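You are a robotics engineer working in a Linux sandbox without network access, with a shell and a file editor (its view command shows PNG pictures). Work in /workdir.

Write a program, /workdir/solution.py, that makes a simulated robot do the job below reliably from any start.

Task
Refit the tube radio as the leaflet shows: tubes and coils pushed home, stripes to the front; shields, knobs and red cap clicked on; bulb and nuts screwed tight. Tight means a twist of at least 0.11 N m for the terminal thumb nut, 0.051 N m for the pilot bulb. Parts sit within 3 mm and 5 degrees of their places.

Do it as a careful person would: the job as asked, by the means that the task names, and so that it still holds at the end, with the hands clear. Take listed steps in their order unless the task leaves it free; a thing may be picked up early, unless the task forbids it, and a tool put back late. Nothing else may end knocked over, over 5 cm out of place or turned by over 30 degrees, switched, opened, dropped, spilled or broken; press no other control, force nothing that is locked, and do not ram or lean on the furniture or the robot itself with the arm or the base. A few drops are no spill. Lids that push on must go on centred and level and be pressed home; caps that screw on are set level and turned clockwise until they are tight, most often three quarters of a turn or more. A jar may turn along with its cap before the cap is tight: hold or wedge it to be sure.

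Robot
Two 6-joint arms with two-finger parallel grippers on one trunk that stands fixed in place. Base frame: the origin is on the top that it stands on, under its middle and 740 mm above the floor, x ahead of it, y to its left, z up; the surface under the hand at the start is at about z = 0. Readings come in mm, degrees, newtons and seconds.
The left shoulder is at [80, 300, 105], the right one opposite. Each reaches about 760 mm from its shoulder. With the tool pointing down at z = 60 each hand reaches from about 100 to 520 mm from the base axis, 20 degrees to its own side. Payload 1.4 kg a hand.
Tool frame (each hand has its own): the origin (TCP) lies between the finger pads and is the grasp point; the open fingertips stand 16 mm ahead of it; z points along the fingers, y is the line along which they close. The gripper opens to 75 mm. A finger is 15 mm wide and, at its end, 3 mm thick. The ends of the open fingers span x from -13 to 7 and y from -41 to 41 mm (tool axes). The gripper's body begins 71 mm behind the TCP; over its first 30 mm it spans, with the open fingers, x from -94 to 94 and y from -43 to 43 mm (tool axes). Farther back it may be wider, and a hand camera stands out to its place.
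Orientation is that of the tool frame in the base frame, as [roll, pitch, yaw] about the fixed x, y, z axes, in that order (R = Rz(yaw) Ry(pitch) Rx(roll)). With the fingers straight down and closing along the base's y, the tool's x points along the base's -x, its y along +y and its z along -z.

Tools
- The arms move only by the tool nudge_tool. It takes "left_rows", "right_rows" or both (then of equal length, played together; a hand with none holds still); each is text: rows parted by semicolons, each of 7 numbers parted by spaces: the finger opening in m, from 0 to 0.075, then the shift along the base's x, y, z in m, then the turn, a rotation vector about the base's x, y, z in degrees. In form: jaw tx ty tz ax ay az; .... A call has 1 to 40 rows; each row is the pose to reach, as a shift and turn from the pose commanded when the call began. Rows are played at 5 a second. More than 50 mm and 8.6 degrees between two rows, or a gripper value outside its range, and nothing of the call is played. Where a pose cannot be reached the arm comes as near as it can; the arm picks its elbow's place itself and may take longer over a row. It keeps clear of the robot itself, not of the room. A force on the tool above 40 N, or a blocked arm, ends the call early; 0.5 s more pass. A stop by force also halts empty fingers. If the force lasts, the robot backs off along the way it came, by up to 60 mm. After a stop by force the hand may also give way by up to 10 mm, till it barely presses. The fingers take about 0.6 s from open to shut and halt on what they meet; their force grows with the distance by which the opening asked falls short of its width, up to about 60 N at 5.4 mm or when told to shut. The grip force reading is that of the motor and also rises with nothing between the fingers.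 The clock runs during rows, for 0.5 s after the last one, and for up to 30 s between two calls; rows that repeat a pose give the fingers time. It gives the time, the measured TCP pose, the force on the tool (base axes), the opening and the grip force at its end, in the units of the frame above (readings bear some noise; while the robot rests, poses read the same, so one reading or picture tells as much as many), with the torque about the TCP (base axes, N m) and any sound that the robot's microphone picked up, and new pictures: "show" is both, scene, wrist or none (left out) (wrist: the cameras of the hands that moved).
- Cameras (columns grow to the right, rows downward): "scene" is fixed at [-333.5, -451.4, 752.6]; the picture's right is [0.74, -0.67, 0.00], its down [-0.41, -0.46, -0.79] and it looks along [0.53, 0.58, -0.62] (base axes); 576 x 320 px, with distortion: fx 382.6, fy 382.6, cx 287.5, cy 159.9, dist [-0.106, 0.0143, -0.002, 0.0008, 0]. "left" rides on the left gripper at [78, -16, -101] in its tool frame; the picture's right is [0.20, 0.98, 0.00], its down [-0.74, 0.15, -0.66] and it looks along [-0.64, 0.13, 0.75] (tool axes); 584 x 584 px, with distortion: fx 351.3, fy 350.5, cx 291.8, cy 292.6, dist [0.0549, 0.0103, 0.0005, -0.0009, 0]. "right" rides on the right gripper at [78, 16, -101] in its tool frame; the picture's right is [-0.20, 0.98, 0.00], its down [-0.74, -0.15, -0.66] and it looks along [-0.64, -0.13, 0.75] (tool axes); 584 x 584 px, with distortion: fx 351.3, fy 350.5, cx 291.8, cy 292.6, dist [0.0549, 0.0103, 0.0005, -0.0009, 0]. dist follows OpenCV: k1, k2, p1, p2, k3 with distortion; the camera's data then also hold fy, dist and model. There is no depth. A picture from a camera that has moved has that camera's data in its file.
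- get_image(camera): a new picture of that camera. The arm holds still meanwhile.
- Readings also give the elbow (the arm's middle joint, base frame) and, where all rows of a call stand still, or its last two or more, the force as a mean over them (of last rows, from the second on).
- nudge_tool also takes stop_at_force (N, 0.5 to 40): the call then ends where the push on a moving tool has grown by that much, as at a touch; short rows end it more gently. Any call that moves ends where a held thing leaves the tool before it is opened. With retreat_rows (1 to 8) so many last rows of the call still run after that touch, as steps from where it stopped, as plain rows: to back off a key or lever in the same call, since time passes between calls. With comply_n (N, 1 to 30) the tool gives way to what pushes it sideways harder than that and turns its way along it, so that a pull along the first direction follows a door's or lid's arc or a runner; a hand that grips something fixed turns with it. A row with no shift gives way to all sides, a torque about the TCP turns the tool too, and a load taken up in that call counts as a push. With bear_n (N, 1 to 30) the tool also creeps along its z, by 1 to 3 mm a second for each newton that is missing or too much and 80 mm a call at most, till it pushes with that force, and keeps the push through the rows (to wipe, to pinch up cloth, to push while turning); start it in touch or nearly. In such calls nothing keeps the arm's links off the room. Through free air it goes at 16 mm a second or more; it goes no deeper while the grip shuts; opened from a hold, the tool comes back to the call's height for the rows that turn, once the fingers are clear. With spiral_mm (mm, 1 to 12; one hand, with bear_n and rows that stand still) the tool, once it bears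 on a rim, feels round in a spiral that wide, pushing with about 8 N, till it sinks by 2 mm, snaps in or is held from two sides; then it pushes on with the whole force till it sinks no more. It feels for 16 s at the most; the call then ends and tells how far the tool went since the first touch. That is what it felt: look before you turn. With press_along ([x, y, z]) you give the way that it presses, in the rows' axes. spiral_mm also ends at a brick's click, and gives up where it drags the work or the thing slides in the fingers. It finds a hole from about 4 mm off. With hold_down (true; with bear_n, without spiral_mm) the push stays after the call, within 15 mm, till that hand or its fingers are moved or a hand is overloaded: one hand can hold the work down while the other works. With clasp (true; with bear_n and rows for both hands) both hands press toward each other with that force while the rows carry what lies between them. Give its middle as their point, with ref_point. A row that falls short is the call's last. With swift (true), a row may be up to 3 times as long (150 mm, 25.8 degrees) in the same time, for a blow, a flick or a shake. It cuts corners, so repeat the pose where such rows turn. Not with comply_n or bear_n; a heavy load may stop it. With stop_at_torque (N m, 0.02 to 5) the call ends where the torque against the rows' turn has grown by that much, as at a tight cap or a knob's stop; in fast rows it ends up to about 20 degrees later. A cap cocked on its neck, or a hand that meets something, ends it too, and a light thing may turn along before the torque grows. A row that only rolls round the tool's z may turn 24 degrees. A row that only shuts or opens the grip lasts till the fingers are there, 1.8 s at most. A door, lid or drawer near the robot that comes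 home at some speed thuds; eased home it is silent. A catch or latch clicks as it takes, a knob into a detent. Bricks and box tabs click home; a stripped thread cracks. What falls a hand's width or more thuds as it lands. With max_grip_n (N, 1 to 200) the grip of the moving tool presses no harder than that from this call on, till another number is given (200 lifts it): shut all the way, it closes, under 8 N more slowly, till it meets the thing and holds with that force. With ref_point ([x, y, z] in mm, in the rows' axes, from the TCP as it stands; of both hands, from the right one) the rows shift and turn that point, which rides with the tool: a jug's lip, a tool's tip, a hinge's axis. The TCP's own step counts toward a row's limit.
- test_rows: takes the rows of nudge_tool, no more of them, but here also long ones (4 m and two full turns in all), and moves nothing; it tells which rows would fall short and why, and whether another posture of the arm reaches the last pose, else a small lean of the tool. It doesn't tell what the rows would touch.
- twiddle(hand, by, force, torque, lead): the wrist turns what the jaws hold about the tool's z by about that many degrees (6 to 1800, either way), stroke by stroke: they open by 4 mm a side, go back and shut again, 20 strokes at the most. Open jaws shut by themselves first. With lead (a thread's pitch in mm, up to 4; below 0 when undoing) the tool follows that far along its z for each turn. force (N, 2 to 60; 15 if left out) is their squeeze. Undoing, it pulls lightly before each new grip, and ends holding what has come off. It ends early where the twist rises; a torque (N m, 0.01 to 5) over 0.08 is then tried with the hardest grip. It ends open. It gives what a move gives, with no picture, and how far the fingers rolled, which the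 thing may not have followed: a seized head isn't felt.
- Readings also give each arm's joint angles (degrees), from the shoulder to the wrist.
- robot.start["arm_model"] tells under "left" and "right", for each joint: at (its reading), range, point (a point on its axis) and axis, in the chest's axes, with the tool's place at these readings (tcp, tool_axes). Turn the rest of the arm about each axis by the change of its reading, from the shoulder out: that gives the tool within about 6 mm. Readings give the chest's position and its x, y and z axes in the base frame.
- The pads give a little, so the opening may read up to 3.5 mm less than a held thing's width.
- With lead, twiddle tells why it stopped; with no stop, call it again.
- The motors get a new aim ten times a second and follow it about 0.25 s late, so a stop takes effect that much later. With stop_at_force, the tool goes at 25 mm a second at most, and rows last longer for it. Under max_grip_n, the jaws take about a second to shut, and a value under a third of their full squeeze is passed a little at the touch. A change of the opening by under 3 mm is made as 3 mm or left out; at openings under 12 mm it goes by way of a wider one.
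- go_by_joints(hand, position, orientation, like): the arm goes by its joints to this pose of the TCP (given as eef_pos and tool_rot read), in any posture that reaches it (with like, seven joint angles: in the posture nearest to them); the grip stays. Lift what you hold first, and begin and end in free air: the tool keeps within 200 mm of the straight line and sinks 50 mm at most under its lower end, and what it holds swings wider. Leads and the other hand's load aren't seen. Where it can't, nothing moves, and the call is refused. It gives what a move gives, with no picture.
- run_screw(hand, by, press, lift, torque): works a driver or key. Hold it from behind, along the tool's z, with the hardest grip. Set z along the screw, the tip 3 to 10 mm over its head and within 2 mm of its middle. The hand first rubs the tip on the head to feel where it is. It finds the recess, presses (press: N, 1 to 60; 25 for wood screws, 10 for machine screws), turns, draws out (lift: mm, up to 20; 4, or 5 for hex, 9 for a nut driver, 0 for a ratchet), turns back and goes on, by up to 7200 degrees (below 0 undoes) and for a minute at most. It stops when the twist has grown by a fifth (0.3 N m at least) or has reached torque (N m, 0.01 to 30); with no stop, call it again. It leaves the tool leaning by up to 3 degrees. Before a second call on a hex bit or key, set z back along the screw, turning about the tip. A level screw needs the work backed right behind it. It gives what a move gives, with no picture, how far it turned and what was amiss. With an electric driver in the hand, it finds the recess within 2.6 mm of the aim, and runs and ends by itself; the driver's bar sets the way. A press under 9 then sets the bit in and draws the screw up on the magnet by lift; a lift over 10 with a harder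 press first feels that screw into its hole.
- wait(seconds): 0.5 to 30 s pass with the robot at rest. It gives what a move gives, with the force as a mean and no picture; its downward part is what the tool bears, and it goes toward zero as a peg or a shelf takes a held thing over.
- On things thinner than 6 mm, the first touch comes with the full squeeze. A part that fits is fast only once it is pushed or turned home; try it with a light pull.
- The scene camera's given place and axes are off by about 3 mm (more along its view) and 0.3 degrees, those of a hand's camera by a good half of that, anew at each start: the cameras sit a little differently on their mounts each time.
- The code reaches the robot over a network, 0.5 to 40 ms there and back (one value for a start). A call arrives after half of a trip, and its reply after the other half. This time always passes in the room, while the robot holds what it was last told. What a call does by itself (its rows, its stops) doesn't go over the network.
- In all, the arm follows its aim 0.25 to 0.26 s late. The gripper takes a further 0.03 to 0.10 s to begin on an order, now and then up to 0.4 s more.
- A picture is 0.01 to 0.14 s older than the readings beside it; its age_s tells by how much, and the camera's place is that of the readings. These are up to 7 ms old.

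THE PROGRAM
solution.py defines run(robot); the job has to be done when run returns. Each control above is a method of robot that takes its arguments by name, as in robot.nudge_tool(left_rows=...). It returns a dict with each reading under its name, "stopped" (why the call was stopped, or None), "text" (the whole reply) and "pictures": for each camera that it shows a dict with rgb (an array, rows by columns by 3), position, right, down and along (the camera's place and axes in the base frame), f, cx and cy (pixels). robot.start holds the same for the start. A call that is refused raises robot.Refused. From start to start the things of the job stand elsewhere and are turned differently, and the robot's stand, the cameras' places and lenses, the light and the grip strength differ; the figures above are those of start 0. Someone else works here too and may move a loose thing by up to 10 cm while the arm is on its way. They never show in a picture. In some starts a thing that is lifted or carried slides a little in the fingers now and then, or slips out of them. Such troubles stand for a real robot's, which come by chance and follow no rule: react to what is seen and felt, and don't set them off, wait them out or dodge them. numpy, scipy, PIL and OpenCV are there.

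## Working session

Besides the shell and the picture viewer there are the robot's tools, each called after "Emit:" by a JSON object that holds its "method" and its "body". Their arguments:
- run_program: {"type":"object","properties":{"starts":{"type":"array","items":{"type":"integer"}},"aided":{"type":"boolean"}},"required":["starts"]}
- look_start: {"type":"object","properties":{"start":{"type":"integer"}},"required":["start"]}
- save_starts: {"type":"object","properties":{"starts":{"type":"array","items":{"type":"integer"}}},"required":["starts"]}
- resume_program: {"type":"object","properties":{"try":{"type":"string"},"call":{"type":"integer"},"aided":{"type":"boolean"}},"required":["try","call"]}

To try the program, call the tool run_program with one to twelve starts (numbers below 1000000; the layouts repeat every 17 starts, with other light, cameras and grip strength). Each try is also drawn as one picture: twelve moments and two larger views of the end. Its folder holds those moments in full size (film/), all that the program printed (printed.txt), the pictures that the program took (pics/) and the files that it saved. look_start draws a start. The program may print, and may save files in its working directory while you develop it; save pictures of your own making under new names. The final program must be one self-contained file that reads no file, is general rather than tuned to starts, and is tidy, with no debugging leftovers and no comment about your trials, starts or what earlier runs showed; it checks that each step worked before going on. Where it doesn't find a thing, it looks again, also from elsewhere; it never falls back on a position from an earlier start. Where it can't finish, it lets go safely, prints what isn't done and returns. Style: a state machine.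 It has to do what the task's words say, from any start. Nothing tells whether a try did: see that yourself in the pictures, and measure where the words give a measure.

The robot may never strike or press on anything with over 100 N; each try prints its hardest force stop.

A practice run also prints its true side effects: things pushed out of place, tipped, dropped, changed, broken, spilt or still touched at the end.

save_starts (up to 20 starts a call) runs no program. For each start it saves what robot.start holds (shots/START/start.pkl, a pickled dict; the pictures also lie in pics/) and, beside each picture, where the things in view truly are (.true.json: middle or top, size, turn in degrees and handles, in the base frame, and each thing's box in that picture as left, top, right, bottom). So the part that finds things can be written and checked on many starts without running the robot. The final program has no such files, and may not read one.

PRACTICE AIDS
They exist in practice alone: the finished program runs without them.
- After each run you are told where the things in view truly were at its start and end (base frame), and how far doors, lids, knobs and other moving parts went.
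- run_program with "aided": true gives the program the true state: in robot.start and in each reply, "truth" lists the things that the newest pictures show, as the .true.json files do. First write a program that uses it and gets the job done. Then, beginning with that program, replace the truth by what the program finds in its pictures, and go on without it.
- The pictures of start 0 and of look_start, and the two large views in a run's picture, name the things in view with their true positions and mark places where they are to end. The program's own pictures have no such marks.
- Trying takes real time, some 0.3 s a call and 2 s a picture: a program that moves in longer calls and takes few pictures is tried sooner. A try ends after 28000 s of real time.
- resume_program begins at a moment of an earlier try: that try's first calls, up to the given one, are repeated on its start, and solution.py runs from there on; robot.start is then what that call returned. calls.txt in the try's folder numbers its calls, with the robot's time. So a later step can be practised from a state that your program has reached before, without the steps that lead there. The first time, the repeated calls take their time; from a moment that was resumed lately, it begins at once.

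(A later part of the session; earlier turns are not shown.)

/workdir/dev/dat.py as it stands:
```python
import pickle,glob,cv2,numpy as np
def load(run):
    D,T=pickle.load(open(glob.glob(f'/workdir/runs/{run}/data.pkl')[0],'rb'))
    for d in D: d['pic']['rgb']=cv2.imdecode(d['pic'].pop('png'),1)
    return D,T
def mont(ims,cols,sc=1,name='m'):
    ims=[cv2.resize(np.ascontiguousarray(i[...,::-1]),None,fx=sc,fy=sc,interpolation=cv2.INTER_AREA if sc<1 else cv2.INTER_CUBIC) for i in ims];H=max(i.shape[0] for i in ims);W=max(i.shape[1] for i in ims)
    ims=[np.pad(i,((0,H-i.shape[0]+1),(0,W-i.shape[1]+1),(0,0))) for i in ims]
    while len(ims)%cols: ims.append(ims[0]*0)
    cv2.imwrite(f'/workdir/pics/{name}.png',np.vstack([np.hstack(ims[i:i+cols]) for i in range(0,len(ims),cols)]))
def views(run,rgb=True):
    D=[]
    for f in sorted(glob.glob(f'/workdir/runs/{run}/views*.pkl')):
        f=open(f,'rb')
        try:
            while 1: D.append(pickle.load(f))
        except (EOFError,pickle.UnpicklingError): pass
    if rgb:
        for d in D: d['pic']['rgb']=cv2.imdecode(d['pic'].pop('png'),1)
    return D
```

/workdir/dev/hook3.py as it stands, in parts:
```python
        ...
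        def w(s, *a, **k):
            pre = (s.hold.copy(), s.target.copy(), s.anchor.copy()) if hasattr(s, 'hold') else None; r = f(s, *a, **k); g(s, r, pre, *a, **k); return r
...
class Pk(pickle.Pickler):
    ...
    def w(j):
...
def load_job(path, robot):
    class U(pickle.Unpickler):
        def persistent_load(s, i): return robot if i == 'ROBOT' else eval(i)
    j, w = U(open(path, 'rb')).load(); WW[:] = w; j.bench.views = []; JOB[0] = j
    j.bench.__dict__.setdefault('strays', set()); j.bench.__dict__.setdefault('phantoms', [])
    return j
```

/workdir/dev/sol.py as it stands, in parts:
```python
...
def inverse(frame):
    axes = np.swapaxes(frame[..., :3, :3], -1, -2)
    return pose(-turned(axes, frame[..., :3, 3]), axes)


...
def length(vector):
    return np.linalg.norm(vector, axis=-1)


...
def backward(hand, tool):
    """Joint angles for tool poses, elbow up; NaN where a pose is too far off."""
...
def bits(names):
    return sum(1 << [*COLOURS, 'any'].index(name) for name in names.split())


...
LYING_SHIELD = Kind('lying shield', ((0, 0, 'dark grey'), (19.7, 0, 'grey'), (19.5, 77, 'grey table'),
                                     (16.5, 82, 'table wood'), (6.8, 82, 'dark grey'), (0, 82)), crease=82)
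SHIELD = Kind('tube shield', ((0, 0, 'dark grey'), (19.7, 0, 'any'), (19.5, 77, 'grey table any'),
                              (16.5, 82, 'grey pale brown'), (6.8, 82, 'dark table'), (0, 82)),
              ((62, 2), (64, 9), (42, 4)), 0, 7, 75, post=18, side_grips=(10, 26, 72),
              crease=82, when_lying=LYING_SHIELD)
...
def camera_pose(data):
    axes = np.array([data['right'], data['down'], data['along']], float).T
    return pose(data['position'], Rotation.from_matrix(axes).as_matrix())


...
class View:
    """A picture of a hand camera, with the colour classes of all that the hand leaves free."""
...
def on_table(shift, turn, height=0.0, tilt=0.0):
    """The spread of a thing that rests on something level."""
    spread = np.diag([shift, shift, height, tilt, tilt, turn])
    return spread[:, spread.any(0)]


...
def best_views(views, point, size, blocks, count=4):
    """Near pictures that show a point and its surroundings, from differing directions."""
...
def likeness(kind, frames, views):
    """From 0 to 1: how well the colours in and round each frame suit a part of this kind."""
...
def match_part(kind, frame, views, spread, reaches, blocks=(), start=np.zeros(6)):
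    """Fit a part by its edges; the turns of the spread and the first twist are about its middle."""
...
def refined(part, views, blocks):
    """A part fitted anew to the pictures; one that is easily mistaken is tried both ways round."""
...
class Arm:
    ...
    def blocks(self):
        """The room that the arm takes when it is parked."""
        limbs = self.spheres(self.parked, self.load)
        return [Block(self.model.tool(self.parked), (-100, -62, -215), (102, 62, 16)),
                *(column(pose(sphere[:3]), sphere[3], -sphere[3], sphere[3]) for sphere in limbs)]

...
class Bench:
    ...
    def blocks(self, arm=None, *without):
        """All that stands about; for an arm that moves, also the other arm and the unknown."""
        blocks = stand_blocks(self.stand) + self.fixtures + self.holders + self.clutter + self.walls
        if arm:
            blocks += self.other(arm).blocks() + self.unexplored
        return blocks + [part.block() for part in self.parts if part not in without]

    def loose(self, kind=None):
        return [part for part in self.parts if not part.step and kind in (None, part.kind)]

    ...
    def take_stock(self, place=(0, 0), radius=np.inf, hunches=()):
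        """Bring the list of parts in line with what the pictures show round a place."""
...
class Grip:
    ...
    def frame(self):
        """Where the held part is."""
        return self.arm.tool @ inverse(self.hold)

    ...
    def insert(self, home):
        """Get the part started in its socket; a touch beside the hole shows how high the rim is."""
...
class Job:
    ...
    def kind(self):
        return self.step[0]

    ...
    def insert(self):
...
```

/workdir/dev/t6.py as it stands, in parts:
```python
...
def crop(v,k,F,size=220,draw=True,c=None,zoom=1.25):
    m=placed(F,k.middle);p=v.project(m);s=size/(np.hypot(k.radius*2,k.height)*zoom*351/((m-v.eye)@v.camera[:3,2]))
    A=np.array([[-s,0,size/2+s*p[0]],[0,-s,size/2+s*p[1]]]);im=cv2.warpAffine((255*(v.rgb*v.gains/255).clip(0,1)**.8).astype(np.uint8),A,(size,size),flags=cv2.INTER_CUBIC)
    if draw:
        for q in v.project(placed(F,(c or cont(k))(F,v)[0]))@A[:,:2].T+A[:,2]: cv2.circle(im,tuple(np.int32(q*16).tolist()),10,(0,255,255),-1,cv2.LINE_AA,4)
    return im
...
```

View /workdir/pics/pm.png

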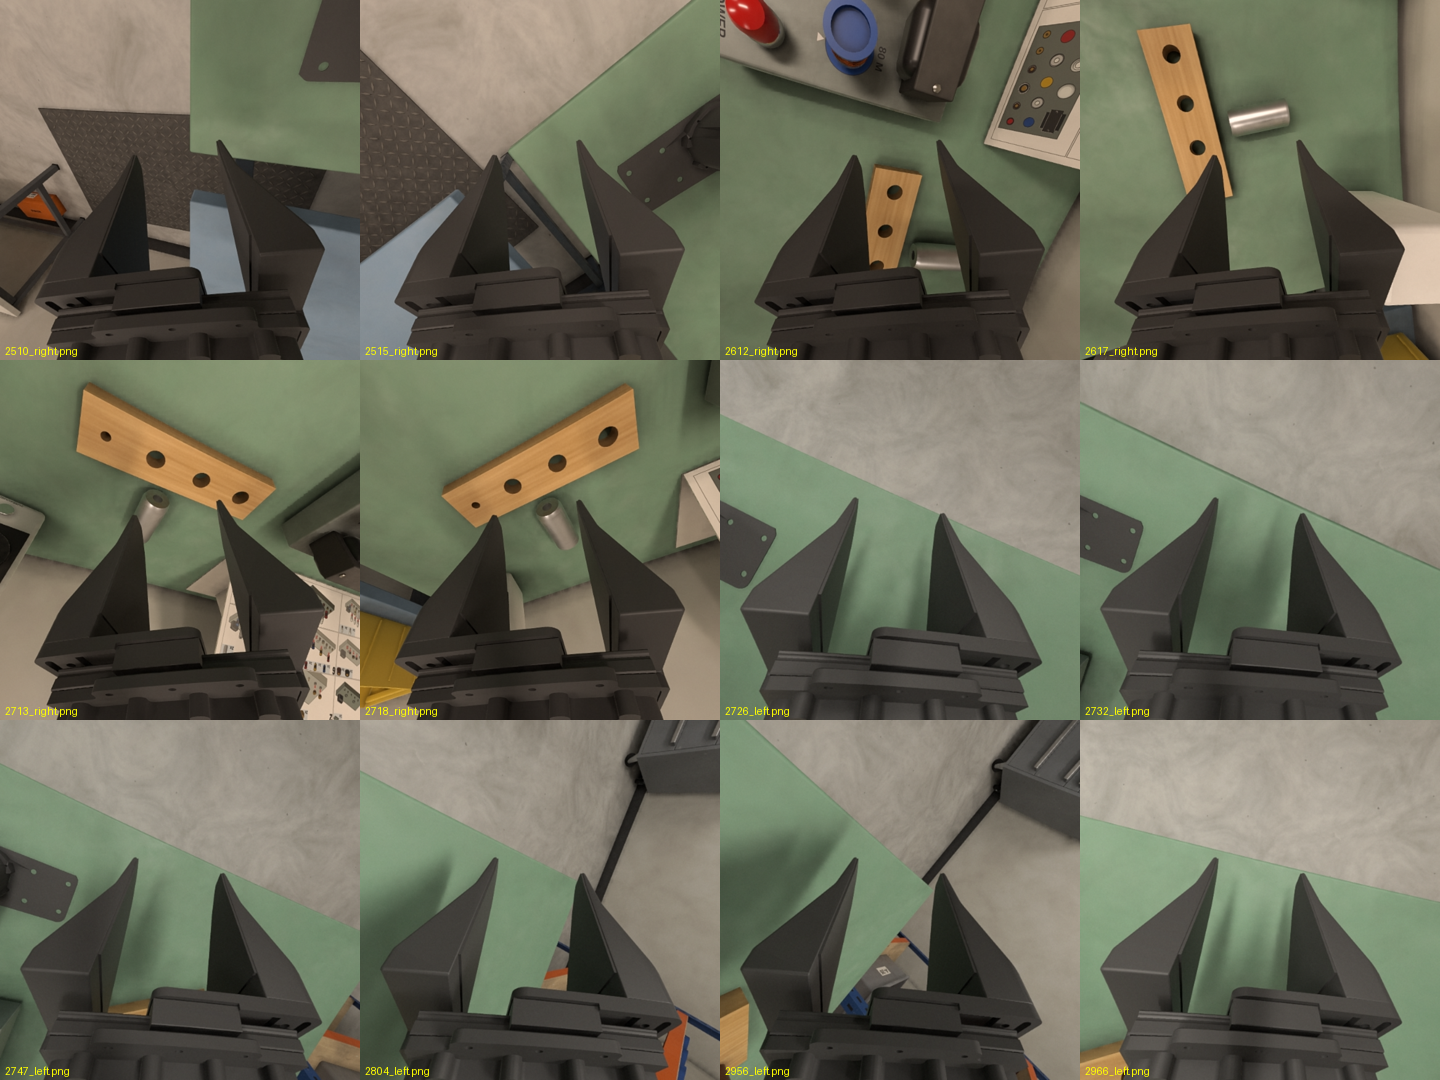

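```bash
cd /workdir; cat src/20_kinematics.py src/25_contours.py; sed -n 1,75p src/60_arm.py; sed -n 2615,2618p runs/041_start165/calls.txt | cut -c1-300; cat dev/t6.py dev/c2.py
```

```text
# -------------------------------------------------------------------------------- kinematics

SHOULDER = {'left': np.array([60.0, 300.0, 105.0]), 'right': np.array([60.0, -300.0, 105.0])}
JOINT_AXES = (2, 1, 1, 1, 0, 2)
LINKS = np.array([[20, 0, 0], [0, 0, 264], [245, 0, 60], [0, 0, -74], [0, 0, 0],
                  [-44, 0, -166.3]])
LINK_MASSES = ((1, 1.47, (0, 0, 132)), (2, 0.98, (125, 0, 54)), (3, 0.47, (55, 0, -55)),
               (4, 0.4, (0, 0, -5)), (5, 0.7, (-15, 0, -75)))
JOINT_LOW = np.array([-145.0, -84, -53, -174, -84, -114])
JOINT_HIGH = np.array([145.0, 114, 81, -4.5, 84, 114])
STIFFNESS = np.radians([80.0, 80, 80, 10, 10, 10])  # N m per degree
SAG = (0.03, 0.05, 0.35, 0.7)  # degrees per N m that the middle joints' readings miss
FINGERS_DOWN = np.diag([-1.0, 1.0, -1.0])


def chain(hand, joints):
    """The pose of the TCP, and each link's origin and axes, for joint angles (..., 6)."""
    axes, place, origins, frames = np.eye(3), SHOULDER[hand], [], []
    for i, axis in enumerate(JOINT_AXES):
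        axes = axes @ rot(axis, joints[..., i])
        origins.append(np.broadcast_to(place, axes.shape[:-1]))
        frames.append(axes)
        place = place + axes @ LINKS[i]
    return pose(place, axes @ FINGERS_DOWN), origins, frames


def forward(hand, joints):
    return chain(hand, joints)[0]


def backward(hand, tool):
    """Joint angles for tool poses, elbow up; NaN where a pose is too far off."""
    axes = tool[..., :3, :3]
    wrist = tool[..., :3, 3] + axes @ LINKS[5] - SHOULDER[hand]
    swing = heading(wrist)
    rest = rot(2, -swing) @ axes @ FINGERS_DOWN
    lean = np.degrees(np.arcsin(np.clip(-rest[..., 1, 2], -1, 1)))
    pitch = np.arctan2(rest[..., 0, 2], rest[..., 2, 2])
    roll = np.degrees(np.arctan2(rest[..., 1, 0], rest[..., 1, 1]))
    out = length(wrist[..., :2]) + 74 * np.sin(pitch) - 20
    up = wrist[..., 2] + 74 * np.cos(pitch)
    upper, fore, span = LINKS[1, 2], length(LINKS[2]), np.hypot(out, up)
    span = np.where((span > 30) & (span < upper + fore - 0.5), span, np.nan)
    at_shoulder = np.arccos((upper ** 2 + span ** 2 - fore ** 2) / (2 * upper * span))
    at_elbow = np.arccos((upper ** 2 + fore ** 2 - span ** 2) / (2 * upper * fore))
    shoulder = np.degrees(np.arctan2(out, up) - at_shoulder)
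    elbow = 180 - np.degrees(at_elbow + np.arctan2(LINKS[2, 0], LINKS[2, 2]))
    return np.stack([swing, shoulder, elbow, np.degrees(pitch) - shoulder - elbow, lean, roll], -1)


def joint_room(joints):
    """Degrees left to the nearest joint limit; negative beyond one or out of reach."""
    return np.nan_to_num(np.minimum(joints - JOINT_LOW, JOINT_HIGH - joints).min(-1), nan=-99)


def joint_torques(hand, joints, force, point):
    """Torques (N m) about the joints from a force that acts at a point of the hand."""
    _, origins, frames = chain(hand, joints)
    return np.stack([np.sum(frames[i][..., axis] * np.cross(point - origins[i], force), -1) / 1000
                     for i, axis in enumerate(JOINT_AXES)], -1)


def flex(hand, tool, point):
    """How far, in mm per N, the readings overrun a point of the hand that pushes down."""
    levers = joint_torques(hand, backward(hand, tool), UP, point)
    return 1000 * levers[..., 1:5] ** 2 @ np.radians(SAG)


def weight_torques(hand, joints):
    _, origins, frames = chain(hand, joints)
    out = np.zeros(np.shape(joints))
    for link, mass, centre in LINK_MASSES:
        at = origins[link] + frames[link] @ centre
        for i in range(1, link + 1):
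            lever, axis = at - origins[i], frames[i][..., JOINT_AXES[i]]
            out[..., i] += 0.00981 * mass * (axis[..., 1] * lever[..., 0]
                                             - axis[..., 0] * lever[..., 1])
    return out


class Calibration:
    """Where a hand and its camera truly are, given the joint readings.

    The values are: shift (3) and tilt (2) of the arm's foot, joint offsets (6), sag per
    N m of weight (4) and play (4) of the middle joints, and the camera's twist on its mount (6).
    """
    EXPECTED = np.r_[np.zeros(11), SAG, np.full(4, 0.06), np.zeros(6)]
    SPREAD = np.r_[25, 25, 8, 0.6, 1.2, 3, 1, 1, 3, 3, 3, 0.02, 0.04, 0.15, 0.25,
                   np.full(4, 0.08), 1.2, 1.2, 1.2, 0.12, 0.12, 0.12]
    NOISE = np.diag([0.3, 0.3, 0.2, 0.07, 0.07, 0.07]) ** 2

    def __init__(self, hand, given_mount):
        self.hand, self.given_mount = hand, given_mount
        self.values = self.EXPECTED.copy()
        self.covariance = np.diag(self.SPREAD ** 2)
        self.sightings = []

    def foot(self, values):
        axes = from_rotvec([values[3], values[4], 0])
        return pose(values[:3] + SHOULDER[self.hand] - axes @ SHOULDER[self.hand], axes)

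    def bend(self, joints, values):
        load = weight_torques(self.hand, joints)
        return (values[5:11] + np.r_[0, values[11:15], 0] * load
                + np.r_[0, values[15:19], 0] * np.tanh(load / 0.05))

    def tool(self, joints, values=None):
        values = self.values if values is None else values
        return self.foot(values) @ forward(self.hand, joints + self.bend(joints, values))

    def links(self, joints):
        """The true poses of the tool and of each link."""
        tool, origins, frames = chain(self.hand, joints + self.bend(joints, self.values))
        foot = self.foot(self.values)
        return foot @ tool, [foot @ pose(*link) for link in zip(origins, frames)]

    def mount(self, values=None):
        return twisted(self.given_mount, (self.values if values is None else values)[19:])

    def joints(self, tool):
        """The readings at which the hand truly has these poses."""
        true = backward(self.hand, inverse(self.foot(self.values)) @ tool)
        return true - self.bend(true - self.values[5:11], self.values)

    def sensitivity(self, joints):
        """The camera's poses at these readings and their change with each value."""
        def camera(values):
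            return self.tool(joints, values) @ self.mount(values)
        now = camera(self.values)
        steps = np.eye(len(self.values)) * 1e-3
        return now, np.stack([twist_between(now, camera(self.values + s)) for s in steps], -1) * 1e3

    def doubt(self, joints):
        """Covariance of the camera's pose at these readings."""
        change = self.sensitivity(joints)[1]
        return change @ self.covariance @ np.swapaxes(change, -1, -2) + self.NOISE

    def learn(self, joints, camera, covariance):
        """Take in one more measured camera pose."""
        whiten = np.linalg.inv(np.linalg.cholesky(covariance + self.NOISE))
        self.sightings.append((joints, camera, whiten))
        joints, cameras, whiten = (np.array(column) for column in zip(*self.sightings))
        for step in range(3):
            now, change = self.sensitivity(joints)
            miss, change = turned(whiten, twist_between(now, cameras)), whiten @ change
            robust = step > 0 or len(joints) > 6
            weight = 1 / (1 + robust * np.sum(miss ** 2, -1) / 30)
            normal = np.einsum('n,nij,nik->jk', weight, change, change) + np.diag(self.SPREAD ** -2)
            pull = (np.einsum('n,nij,ni->j', weight, change, miss)
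                    + (self.EXPECTED - self.values) / self.SPREAD ** 2)
            self.covariance = np.linalg.inv(normal)
            self.values = self.values + self.covariance @ pull
# ---------------------------------------------------------------------------------- contours
# A contour is a tuple of arrays: points, tangents, outward directions, and the colour classes
# on their inner and outer side.

TABLE_GREEN = np.array([100.0, 135.0, 110.0])
# Ranges of hue, saturation and brightness once the table has its usual green. They may overlap.
COLOURS = {'table': ((118, 160), (0.17, 0.4), (42, 230)),
           'wood': ((31, 48), (0.33, 0.55), (68, 999)),
           'red': ((-18, 16), (0.42, 1), (50, 999)),
           'yellow': ((35, 62), (0.56, 1), (60, 999)),
           'blue': ((200, 290), (0.2, 1), (35, 999)),
           'brown': ((-15, 35), (0.2, 0.8), (20, 130)),
           'brass': ((38, 90), (0.52, 1), (35, 999)),
           'copper': ((-60, 29), (0.2, 1), (45, 999)),
           'dark': ((-60, 300), (0, 1), (0, 66)),
           'grey': ((-60, 300), (0, 0.165), (45, 999)),
           'pale': ((-60, 118), (0, 0.3), (80, 999)),
           'white': ((-60, 300), (0, 0.2), (140, 999))}


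@lru_cache(None)
def bits(names):
    return sum(1 << [*COLOURS, 'any'].index(name) for name in names.split())


def circle(radius, height, inner, outer, count, centre=(0, 0)):
    angles = np.arange(count) * 360 / count
    return (ring(radius, height, angles) + (*centre, 0), ring(1, 0, angles + 90), ring(1, 0, angles),
            np.full(count, bits(inner)), np.full(count, bits(outer)))


def stroke(start, end, outward, inner, outer, count):
    along = np.subtract(end, start)
    return (start + np.outer((np.arange(count) + 1) / (count + 1), along), np.tile(along, (count, 1)),
            np.tile(outward, (count, 1)), np.full(count, bits(inner)), np.full(count, bits(outer)))


def joined(contours):
    return tuple(np.concatenate(column) for column in zip(*contours))


def only(contour, keep):
    return tuple(column[keep] for column in contour)
# -------------------------------------------------------------------------------------- arms

class Trouble(Exception):
    """A step did not work out."""


class NoWay(Trouble):
    """An arm has no free way to its goal, and has not moved."""


def eased(count):
    """Shares of a move, row by row, for a move of so many rows at full speed."""
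    speeds = np.r_[0.35, 0.7, np.ones(max(0, int(np.ceil(count - 2.3)))), 0.75, 0.4, 0.1, 0]
    speeds = speeds if count > 1 else np.array([0.6, 0.4])
    return np.cumsum(speeds) / speeds.sum()


def line(start, end, speed):
    """The rows of a straight move at about so many mm a second."""
    twist = twist_between(start, end)
    count = int(max(length(twist[:3]) * 5 / speed, length(twist[3:]) / 4)) + 2
    return [twisted(start, twist * np.sin(angle) ** 2) for angle in np.linspace(0, np.pi / 2, count + 1)[1:]]


class Arm:
    """Moves one hand in true coordinates and keeps track of the pose that was commanded."""
    BACKLASH = 0.11
    RAISED = np.array([-20.0, -4, -8, 0])  # shoulder, elbow, wrist and lean, clear of the table
    DETOURS = np.pad([(-7, 0), (0, -10), (-15, 0), (-5, -20), (-28, 3), (-12, -32)], ((0, 0), (1, 3)))

    def __init__(self, robot, hand):
        self.robot, self.hand = robot, hand
        self.side = np.sign(SHOULDER[hand][1])
        self.swing, self.heard = 0.0, ''
        self.note(robot.start)
        self.aim, self.aim_weight, self.jaw = self.read_pose, 10, min(self.width, 75.0)
        camera = camera_pose(robot.start['pictures'][hand])
        self.model = Calibration(hand, inverse(self.read_pose) @ camera)
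        self.trim, self.gains = np.zeros(3), np.ones(3)
        self.load, self.parked = np.zeros((0, 4)), self.raised(self.joints)

    def note(self, reply):
        def reading(name):
            return np.array(reply[f'{self.hand}_{name}'])
        self.reply = reply
        self.heard += reply.get('heard') or ''
        axes = Rotation.from_euler('xyz', reading('tool_rot'), degrees=True).as_matrix()
        self.read_pose = pose(reading('eef_pos'), axes)
        self.force, self.torque = reading('ft_force'), reading('ft_torque')
        self.width = float(reading('width'))
        self.joints = backward(self.hand, self.read_pose)
        self.joints[0] += np.clip(self.swing - self.joints[0], -self.BACKLASH, self.BACKLASH)
        self.swing = self.joints[0]

    @property
    def tool(self):
        return self.model.tool(self.joints)

    # What the arm would touch.

    def spheres(self, joints, hand):
        tool, links = self.model.links(joints)
        limbs = [moved_spheres(links[i], spheres) for i, spheres in LINK_SPHERES.items()]
        return np.concatenate([moved_spheres(tool, hand), *limbs], -2)

    def leeway(self, joints, hand):
        """About how much nearer to itself the robot would let the hand come."""
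        tool, origins, frames = chain(self.hand, joints)
        spheres = moved_spheres(tool, hand)
        local = (spheres[..., :3] - origins[1][..., None, :]) @ frames[1]
        share = np.clip(local[..., 2:] / LINKS[1, 2], 0, 1)
        upper = length(local - share * LINKS[1] - (1 - share) * (17, 0, 0))
        upper -= hand[:, 3] + np.where(hand[:, 0] > 60, 32, 45)
        return np.minimum(clearance(spheres, keep_out(self.hand)), upper.min(-1))

2615 2318.7 s test_rows
2616 2319.4 s nudge_tool
2617 2319.5 s test_rows
2618 2319.5 s test_rows
from sol import *
from dat import *
import os,time,sys
np.set_printoptions(precision=1,suppress=True,linewidth=190)
def loadv(run,final=True,keep=None):
    D=views(run,False);M={}
    V=[]
    for i,d in enumerate(D):
        if keep and not keep(i,d): continue
        h=d['hand'];last=[x for x in D if x['hand']==h][-1];m=Calibration(h,d['mount']);m.values=(last if final else d)['values']
        d['pic']['rgb']=cv2.imdecode(d['pic'].pop('png'),1)
        v=View(d['pic'],m,d['joints'],d['width'],last['gains']);v.tag=d['tag'];v.truth=d['truth'];v.gains=last['gains'];v.number=i;v.clock=d['clock'];V.append(v)
    return V
def mosaic(V,step=2.5,x=(-250,800),y=(-1100,1100),z=0):
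    X,Y=np.mgrid[x[1]:x[0]:-step,y[1]:y[0]:-step];P=np.dstack([X,Y,X*0+z]);out=np.zeros(X.shape+(3,),np.uint8);best=np.full(X.shape,1e9)
    for v in V:
        p=v.project(P);d=length(P-v.eye)/v.eye[2];ok=(v.classes_at(p)>0)&(d<best)
        out[ok]=np.clip(cv2.remap(v.rgb,np.float32(p),None,1)*v.gains,0,255)[ok];best[ok]=d[ok]
    return out
LAY=pickle.load(open('/workdir/dev/LAY.pkl','rb'))
def world(run):
    C=pickle.load(open(f'/workdir/runs/{run}/cal.pkl','rb'))[0];T=LAY[int(run.split('start')[1])%17];c=[t['centre'] for t in T if t['name']=='radio chassis'][0]
    return C,T,C@inverse(pose((c[0]+2,c[1],50)))
def poly(im,v,P,col=(0,255,255),closed=True): cv2.polylines(im,[np.int32(v.project(P)*16)],closed,col,1,cv2.LINE_AA,4)
K={k.name:k for k,_ in STEPS};K['terminal thumb nut']=NUT;K['red bulb cap']=CAP
RUNS=['014_start18','014_start19','014_start22','014_start25','015_start40','015_start44','015_start46','015_start47','015_start48','015_start49','015_start50']
def tframes(t,W):
    k=K[t['name']];c=np.array(t['centre'])
    if t['tilt']<45: return [W@pose((c[0],c[1],t['foot_top_z'][0]+k.pins),rot(2,t['yaw']+90))]
    return [W@pose((c[0],c[1],0),rot(2,t['yaw']+a))@k.rests[1] for a in ((90,270) if k.pins else (180,))]
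def eye(F,v): return placed(inverse(F),v.eye)
def cont(k): return lambda F,v:k.contour(eye(F,v))
def seeing(V,k,F,far=420,blocks=()):
    P=placed(F,np.concatenate([ring(k.radius,z,np.arange(0,360,60)) for z in (2,k.height)]))
    return sorted([v for v in V if (v.classes_at(v.project(P))>0).all() and length(v.eye-F[:3,3])<far and in_sight(P,v.eye,blocks).all()],key=lambda v:length(v.eye-F[:3,3]))
def crop(v,k,F,size=220,draw=True,c=None,zoom=1.25):
    m=placed(F,k.middle);p=v.project(m);s=size/(np.hypot(k.radius*2,k.height)*zoom*351/((m-v.eye)@v.camera[:3,2]))
    A=np.array([[-s,0,size/2+s*p[0]],[0,-s,size/2+s*p[1]]]);im=cv2.warpAffine((255*(v.rgb*v.gains/255).clip(0,1)**.8).astype(np.uint8),A,(size,size),flags=cv2.INTER_CUBIC)
    if draw:
        for q in v.project(placed(F,(c or cont(k))(F,v)[0]))@A[:,:2].T+A[:,2]: cv2.circle(im,tuple(np.int32(q*16).tolist()),10,(0,255,255),-1,cv2.LINE_AA,4)
    return im
def profile(v,k,F,size=430,draw=True):
    e=eye(F,v);a=heading(e)+90;H=max(k.height+k.pins,2*k.radius)+8;s=size/H
    Z,R=np.mgrid[0:size,0:int((2*k.radius+10)*s)];z=k.height+4-Z/s;r=R/s-k.radius-5
    im=cv2.remap((255*(v.rgb/255)**.7).astype(np.uint8),np.float32(v.project(placed(F,ring(r,z,a)))),None,cv2.INTER_CUBIC)
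    for q in range(-10,int(k.height)+4,10 if H>45 else 5): y=int((k.height+4-q)*s);im[y:y+1,::8]=(255,255,0);cv2.putText(im,str(q),(0,y-1),0,.35,(255,255,0))
    for q in range(-20,21,10 if H>45 else 5):
        x=int((q+k.radius+5)*s)
        if x>=0: im[::8,x:x+1]=(255,255,0)
    if draw:
        P=cont(k)(F,v)[0];n=ring(1,0,a-90);P=e+(P-e)*(-(e@n)/((P-e)@n))[:,None]
        for p in P: cv2.circle(im,(int((p@ring(1,0,a)+k.radius+5)*s*16),int((k.height+4-p[2])*s*16)),12,(0,255,255),-1,cv2.LINE_AA,4)
    return im
from off import *
for run in runs(*sys.argv[1:]):
    N=first_n(run);C,T,W=world(run);b=bench_of(run,lambda i,d:i<=N);t=time.time();b.explore()
    print(run,round(time.time()-t),[((c.frame-C)[:2,3].round().tolist(),c.half[:2].round().tolist()) for c in b.clutter if c.frame[1,3]>C[1,3]-500],[k.name for k in b.missing()],names(b,T,W),flush=True)
```

```bash
cd /workdir/dev; export OMP_NUM_THREADS=1 OPENBLAS_NUM_THREADS=1; cat off.py; cat > fv.py <<'E'
# views of a run of the final build, with the calibration of a logged run on the same start
import os,sys,json,glob
os.makedirs('/tmp/w_start0',exist_ok=True);os.chdir('/tmp/w_start0')
exec(''.join(open(f'/workdir/dev/{f}.py').read()+'\n' for f in ('sol','hook','kk','hook3')))
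def fviews(b,run,lo,hi):
    V=[]
    for f in sorted(glob.glob(f'/workdir/runs/{run}/pics/*.json'),key=lambda f:int(f.split('/')[-1].split('_')[0])):
        n,h=f.split('/')[-1][:-5].split('_')
        if not lo<=int(n)<=hi or h=='scene': continue
        a=[a for a in b.arms if a.hand==h][0];d=json.load(open(f));d['rgb']=cv2.imread(f[:-4]+'png')[...,::-1].copy()
        v=View(d,a.model,backward(h,camera_pose(d)@inverse(a.model.given_mount)),a.width,a.gains);v.number=int(n);v.gains=a.gains;V.append(v)
    return V
E
grep -nE "CHOOSE|^DONE" ../runs/042_start165/log.txt | sed -n 24,32p; cat > f165.py <<'E'
exec(open('/workdir/dev/fv.py').read())
j=load_job('/workdir/runs/042_start165/st/%s.pkl'%sys.argv[1],None);b=j.bench
print([ (a.width,a.gains) for a in b.arms],[ (w.frame[:3,3]-w.half,w.frame[:3,3]+w.half) for w in b.walls])
true=b.loose(SHIELD)[0];print(true.middle,true.frame[:3,2]);b.parts.remove(true)
b.views=fviews(b,'041_start165',2607,2718)
_s=sightings
def sightings(*a):
    for p in _s(*a):
        if p.sureness>.22 or length(p.middle-true.middle)<40: print(p.kind.name,p.middle,p.frame[:3,2],round(p.sureness,2))
        yield p
b.take_stock();print([(p.middle,p.sureness) for p in b.loose(SHIELD)])
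bl=b.blocks(None,*b.loose(SHIELD));S=best_views(b.views,true.middle,20,bl)
for p in refined(true,b.views,bl):
    print(p.middle,p.frame[:3,2],p.sureness,[(v.number,round(float(likeness(SHIELD,p.frame[None],[v])[0]),2),round(float(match_part(SHIELD,p.frame,[v],on_table(1.5,1,1),(4,2),bl).share),2)) for v in S])
E
```

```text
from t6 import *
import fake,sol
def bench_of(run,keep=None):
    n=int(run.split('start')[1]);b=Bench(fake.Fake(0));C,M,_=pickle.load(open(f'/workdir/runs/{run}/cal.pkl','rb'));b.chassis=C
    b.views=loadv(run,True,keep or (lambda i,d:d['tag'] in ('sweep','plate','survey')))
    for a in b.arms: a.model.values,a.model.covariance=M[a.hand]
    leaflet = C @ pose((178, 0, -PLATE_HEIGHT), rot(1, 20));b.fixtures=[*chassis_blocks(C),Block(leaflet, (0, -340, 0), (100, 340, 300))]
    b.look_at=lambda *a,**k:None;b.measure_table(25);b.fixtures[-1]=find_leaflet(b.views,C)
    return b
def names(b,T,W):
    def err(p): return min([(length(placed(F,p.kind.middle)-p.middle)+angle_between(F[:3,2],p.frame[:3,2])/3) for x in T if K.get(x['name']) is p.kind for F in tframes(x,W)])
    return ' '.join(''.join(w[:2] for w in p.kind.name.split())+f'{p.sureness*100:.0f}'+(f'!{err(p):.0f}{p.middle.round()}'.replace(' ','') if err(p)>9 else '') for p in b.parts if err(p)>9 or p.sureness<.5)
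def box(im,b,col,Y0,st=3.5):
    P=placed(b.frame,np.array([[1,1,-1],[1,-1,-1],[-1,-1,-1],[-1,1,-1]])*b.half);cv2.polylines(im,[np.int32(np.c_[(Y0-P[:,1])/st,(800-P[:,0])/st]*16)],True,col,1,cv2.LINE_AA,4)
if __name__=='__main__':
    ims=[]
    for run in [(RUNS+['021_start22'])[int(i)] if i.isdigit() else i for i in sys.argv[2:]]:
        C,T,W=world(run);b=bench_of(run);t=time.time();b.explore();print(run,round(time.time()-t),(b.stand-W)[:2,3],b.fixtures[-1].half[1],[k.name for k in b.missing()],names(b,T,W),flush=True)
        Y0=C[1,3]+740;m=mosaic(b.views,3.5,(-80,800),(Y0-1480,Y0))
        for x in b.blocks(None,*b.parts): box(m,x,(255,0,255) if x in b.clutter else (255,255,0),Y0)
        for p in b.parts: cv2.circle(m,(int((Y0-p.middle[1])/3.5),int((800-p.middle[0])/3.5)),7,(0,255,255),1)
        ims.append(m)
    mont(ims,3,name=sys.argv[1])
import re,glob
def first_n(run):
    L=open(f'/workdir/runs/{run}/log.txt').read();return int(re.findall(r"\((\d+), '",L[:L.index('stock')])[-1])
def runs(*ps): return [os.path.basename(x) for p in ps for x in sorted(glob.glob(f"/workdir/runs/{p.replace('_','_start')}"+'_*'*('_' not in p)))]
491:DONE 12 slim tube 1754 True T[0. 0. 0.] y-90/-90 t0/0
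492: CHOOSE s29 1754.2 real 1712 cpu 104
535:DONE 13 tube shield 1864 True T[0. 0. 0.] y-136/-90 t0/0
536: CHOOSE s32 1864.5 real 1847 cpu 111
583:DONE 14 tube shield 1987 True T[0. 0. 0.] y-96/-90 t0/0
584: CHOOSE s35 1987.4 real 1964 cpu 121
616:DONE 15 rectifier tube 2054 True T[1. 0. 0.] y-90/-90 t1/0
617: CHOOSE s37 2053.9 real 2043 cpu 123
649:DONE 16 power tube 2110 True T[0. 0. 0.5] y-90/-90 t0/0
```

```bash
cd /workdir/dev; export OMP_NUM_THREADS=1 OPENBLAS_NUM_THREADS=1; cat >> f165.py <<'E'
sys.path.insert(0,'/workdir/dev')
import t6
p=max(refined(true,b.views,bl),key=lambda p:p.sureness);ims=[]
for v in S: ims.append(t6.crop(v,LYING_SHIELD,p.frame,330,False,zoom=1.4))
for v in S: ims.append(t6.crop(v,LYING_SHIELD,p.frame,330,zoom=1.4))
for v in S:
    v.rgb=np.uint8(np.dstack([v.classes&bits(c)>0 for c in ('pale','table','grey')])*200);ims.append(t6.crop(v,LYING_SHIELD,p.frame,330,zoom=1.4))
t6.mont(ims,len(S),name='hv')
E
python f165.py 32 | sort -u | cut -c1-400
```

```text
[ 514.2 -157.2   19.7] [-1. -0.  0.] 0.36717412229225127 [(2617, 0.53, 0.45), (2718, 0.45, 0.68)]
[ 514.9 -157.5   19.7] [1. 0. 0.] 0.34695587052771093 [(2617, 0.66, 0.48), (2718, 0.42, 0.51)]
[ 515.2 -156.    19.7] [ 1. -0.  0.]
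[(51.6, array([1. , 1.1, 1.1])), (51.3, array([0.9, 1.1, 1.1]))] [(array([  765., -2000.,  -500.]), array([2000., 2000., 1500.])), (array([ 120.,  925., -500.]), array([2000., 2000., 1500.])), (array([  120., -2000.,  -500.]), array([2000., -495., 1500.])), (array([-2000., -2000.,  -500.]), array([ -85., 2000.,  200.]))]
[(array([ 514.2, -157.2,   19.7]), np.float64(0.3668764815339536))]
power tube [ 515.  -160.1   18.9] [1.  0.  0.1] 0.0
power tube [ 524.  -161.2   55.5] [0. 0. 1.] 0.15
power tube [ 525.6 -160.6   18.9] [-1.   0.   0.1] 0.09
power tube [ 530.2 -172.4   18.9] [ 0.9 -0.5  0.1] 0.0
power tube [ 536.4 -181.8   18.9] [-0.8  0.6  0.1] 0.11
power tube [242.4 661.7  61.5] [0. 0. 1.] 0.53
power tube [242.6 661.5  61.5] [0. 0. 1.] 0.51
power tube [275.5 600.8  61.5] [0. 0. 1.] 0.37
power tube [275.9 602.   61.5] [0. 0. 1.] 0.37
power tube [277.8 600.5  61.5] [0. 0. 1.] 0.37
power tube [277.9 600.5  61.5] [0. 0. 1.] 0.37
power tube [310.9 539.1  61.5] [0. 0. 1.] 0.62
rectifier tube [ 517.7 -144.8   20.1] [0.9 0.5 0.1] 0.17
rectifier tube [ 518.1 -156.3   20.1] [-1.   0.1  0.1] 0.14
rectifier tube [ 518.7 -159.3   57. ] [0. 0. 1.] 0.15
rectifier tube [ 519.2 -159.5   57. ] [0. 0. 1.] 0.15
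rectifier tube [ 521.8 -159.5   57. ] [0. 0. 1.] 0.16
rectifier tube [ 531.4 -128.2   20.1] [-0.7 -0.7  0.1] 0.1
rectifier tube [ 543.4 -163.6   20.1] [ 1.  -0.2  0.1] 0.17
rectifier tube [ 577.8 -163.9   20.1] [ 1.  -0.2  0.1] 0.22
rectifier tube [242.5 661.4  63. ] [0. 0. 1.] 0.34
rectifier tube [242.8 661.   63. ] [0. 0. 1.] 0.34
rectifier tube [243.5 660.   77. ] [ 0.  0. -1.] 0.23
rectifier tube [276.1 601.5  63. ] [0. 0. 1.] 0.7
rectifier tube [276.2 600.8  63. ] [0. 0. 1.] 0.66
rectifier tube [276.2 600.9  63. ] [0. 0. 1.] 0.66
rectifier tube [276.2 601.   63. ] [0. 0. 1.] 0.67
rectifier tube [301.3 611.9  40.1] [0.9 0.4 0.1] 0.26
rectifier tube [305.7 600.1  40.1] [1.  0.1 0.1] 0.27
rectifier tube [309.2 540.3  63. ] [0. 0. 1.] 0.32
tube shield [ 483.8 -157.8   41. ] [0. 0. 1.] 0.2
tube shield [ 484.2 -157.7   41. ] [0. 0. 1.] 0.19
tube shield [ 485.2 -135.9   19.7] [ 0.4 -0.9  0. ] 0.12
tube shield [ 490.2 -151.    19.7] [-0.9  0.4  0. ] 0.14
tube shield [ 497.1 -154.    19.7] [-0.9  0.4  0. ] 0.16
tube shield [ 514.2 -157.2   19.7] [-1. -0.  0.] 0.37
tube shield [ 514.9 -156.9   19.7] [1. 0. 0.] 0.36
tube shield [ 514.9 -157.4   19.7] [1. 0. 0.] 0.34
tube shield [ 516.1 -165.2   19.7] [-1.  -0.3  0. ] 0.2
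tube shield [ 517.7 -165.9   19.7] [1.  0.3 0. ] 0.2
tube shield [ 521.3 -165.1   19.7] [0.9 0.3 0. ] 0.17
tube shield [ 521.8 -166.9   19.7] [-0.9 -0.4  0. ] 0.19
tube shield [ 522.4 -157.2   41. ] [ 0. -0. -1.] 0.11
tube shield [ 523.1 -163.    41. ] [ 0. -0. -1.] 0.08
tube shield [ 523.1 -163.8   41. ] [ 0. -0. -1.] 0.1
tube shield [ 523.3 -162.7   41. ] [ 0. -0. -1.] 0.09
tube shield [ 525.7 -166.3   41. ] [0. 0. 1.] 0.18
tube shield [ 526.4 -166.2   41. ] [0. 0. 1.] 0.18
tube shield [ 526.9 -166.1   41. ] [0. 0. 1.] 0.17
tube shield [ 531.4 -162.8   19.7] [0.8 0.7 0. ] 0.12
tube shield [ 534.1 -162.5   19.7] [-0.9 -0.5  0. ] 0.16
tube shield [-59.5 597.9  19.7] [ 0. -1.  0.] 0.23
tube shield [-60.  449.2  19.7] [-0.  1.  0.] 0.23
tube shield [-60.1 505.   19.7] [ 0. -1.  0.] 0.29
tube shield [-60.2 508.6  19.7] [ 0. -1.  0.] 0.28
tube shield [-60.6 633.5  19.7] [-0.  1.  0.] 0.26
tube shield [-61.6  95.   19.7] [-0.  1.  0.] 0.33
```

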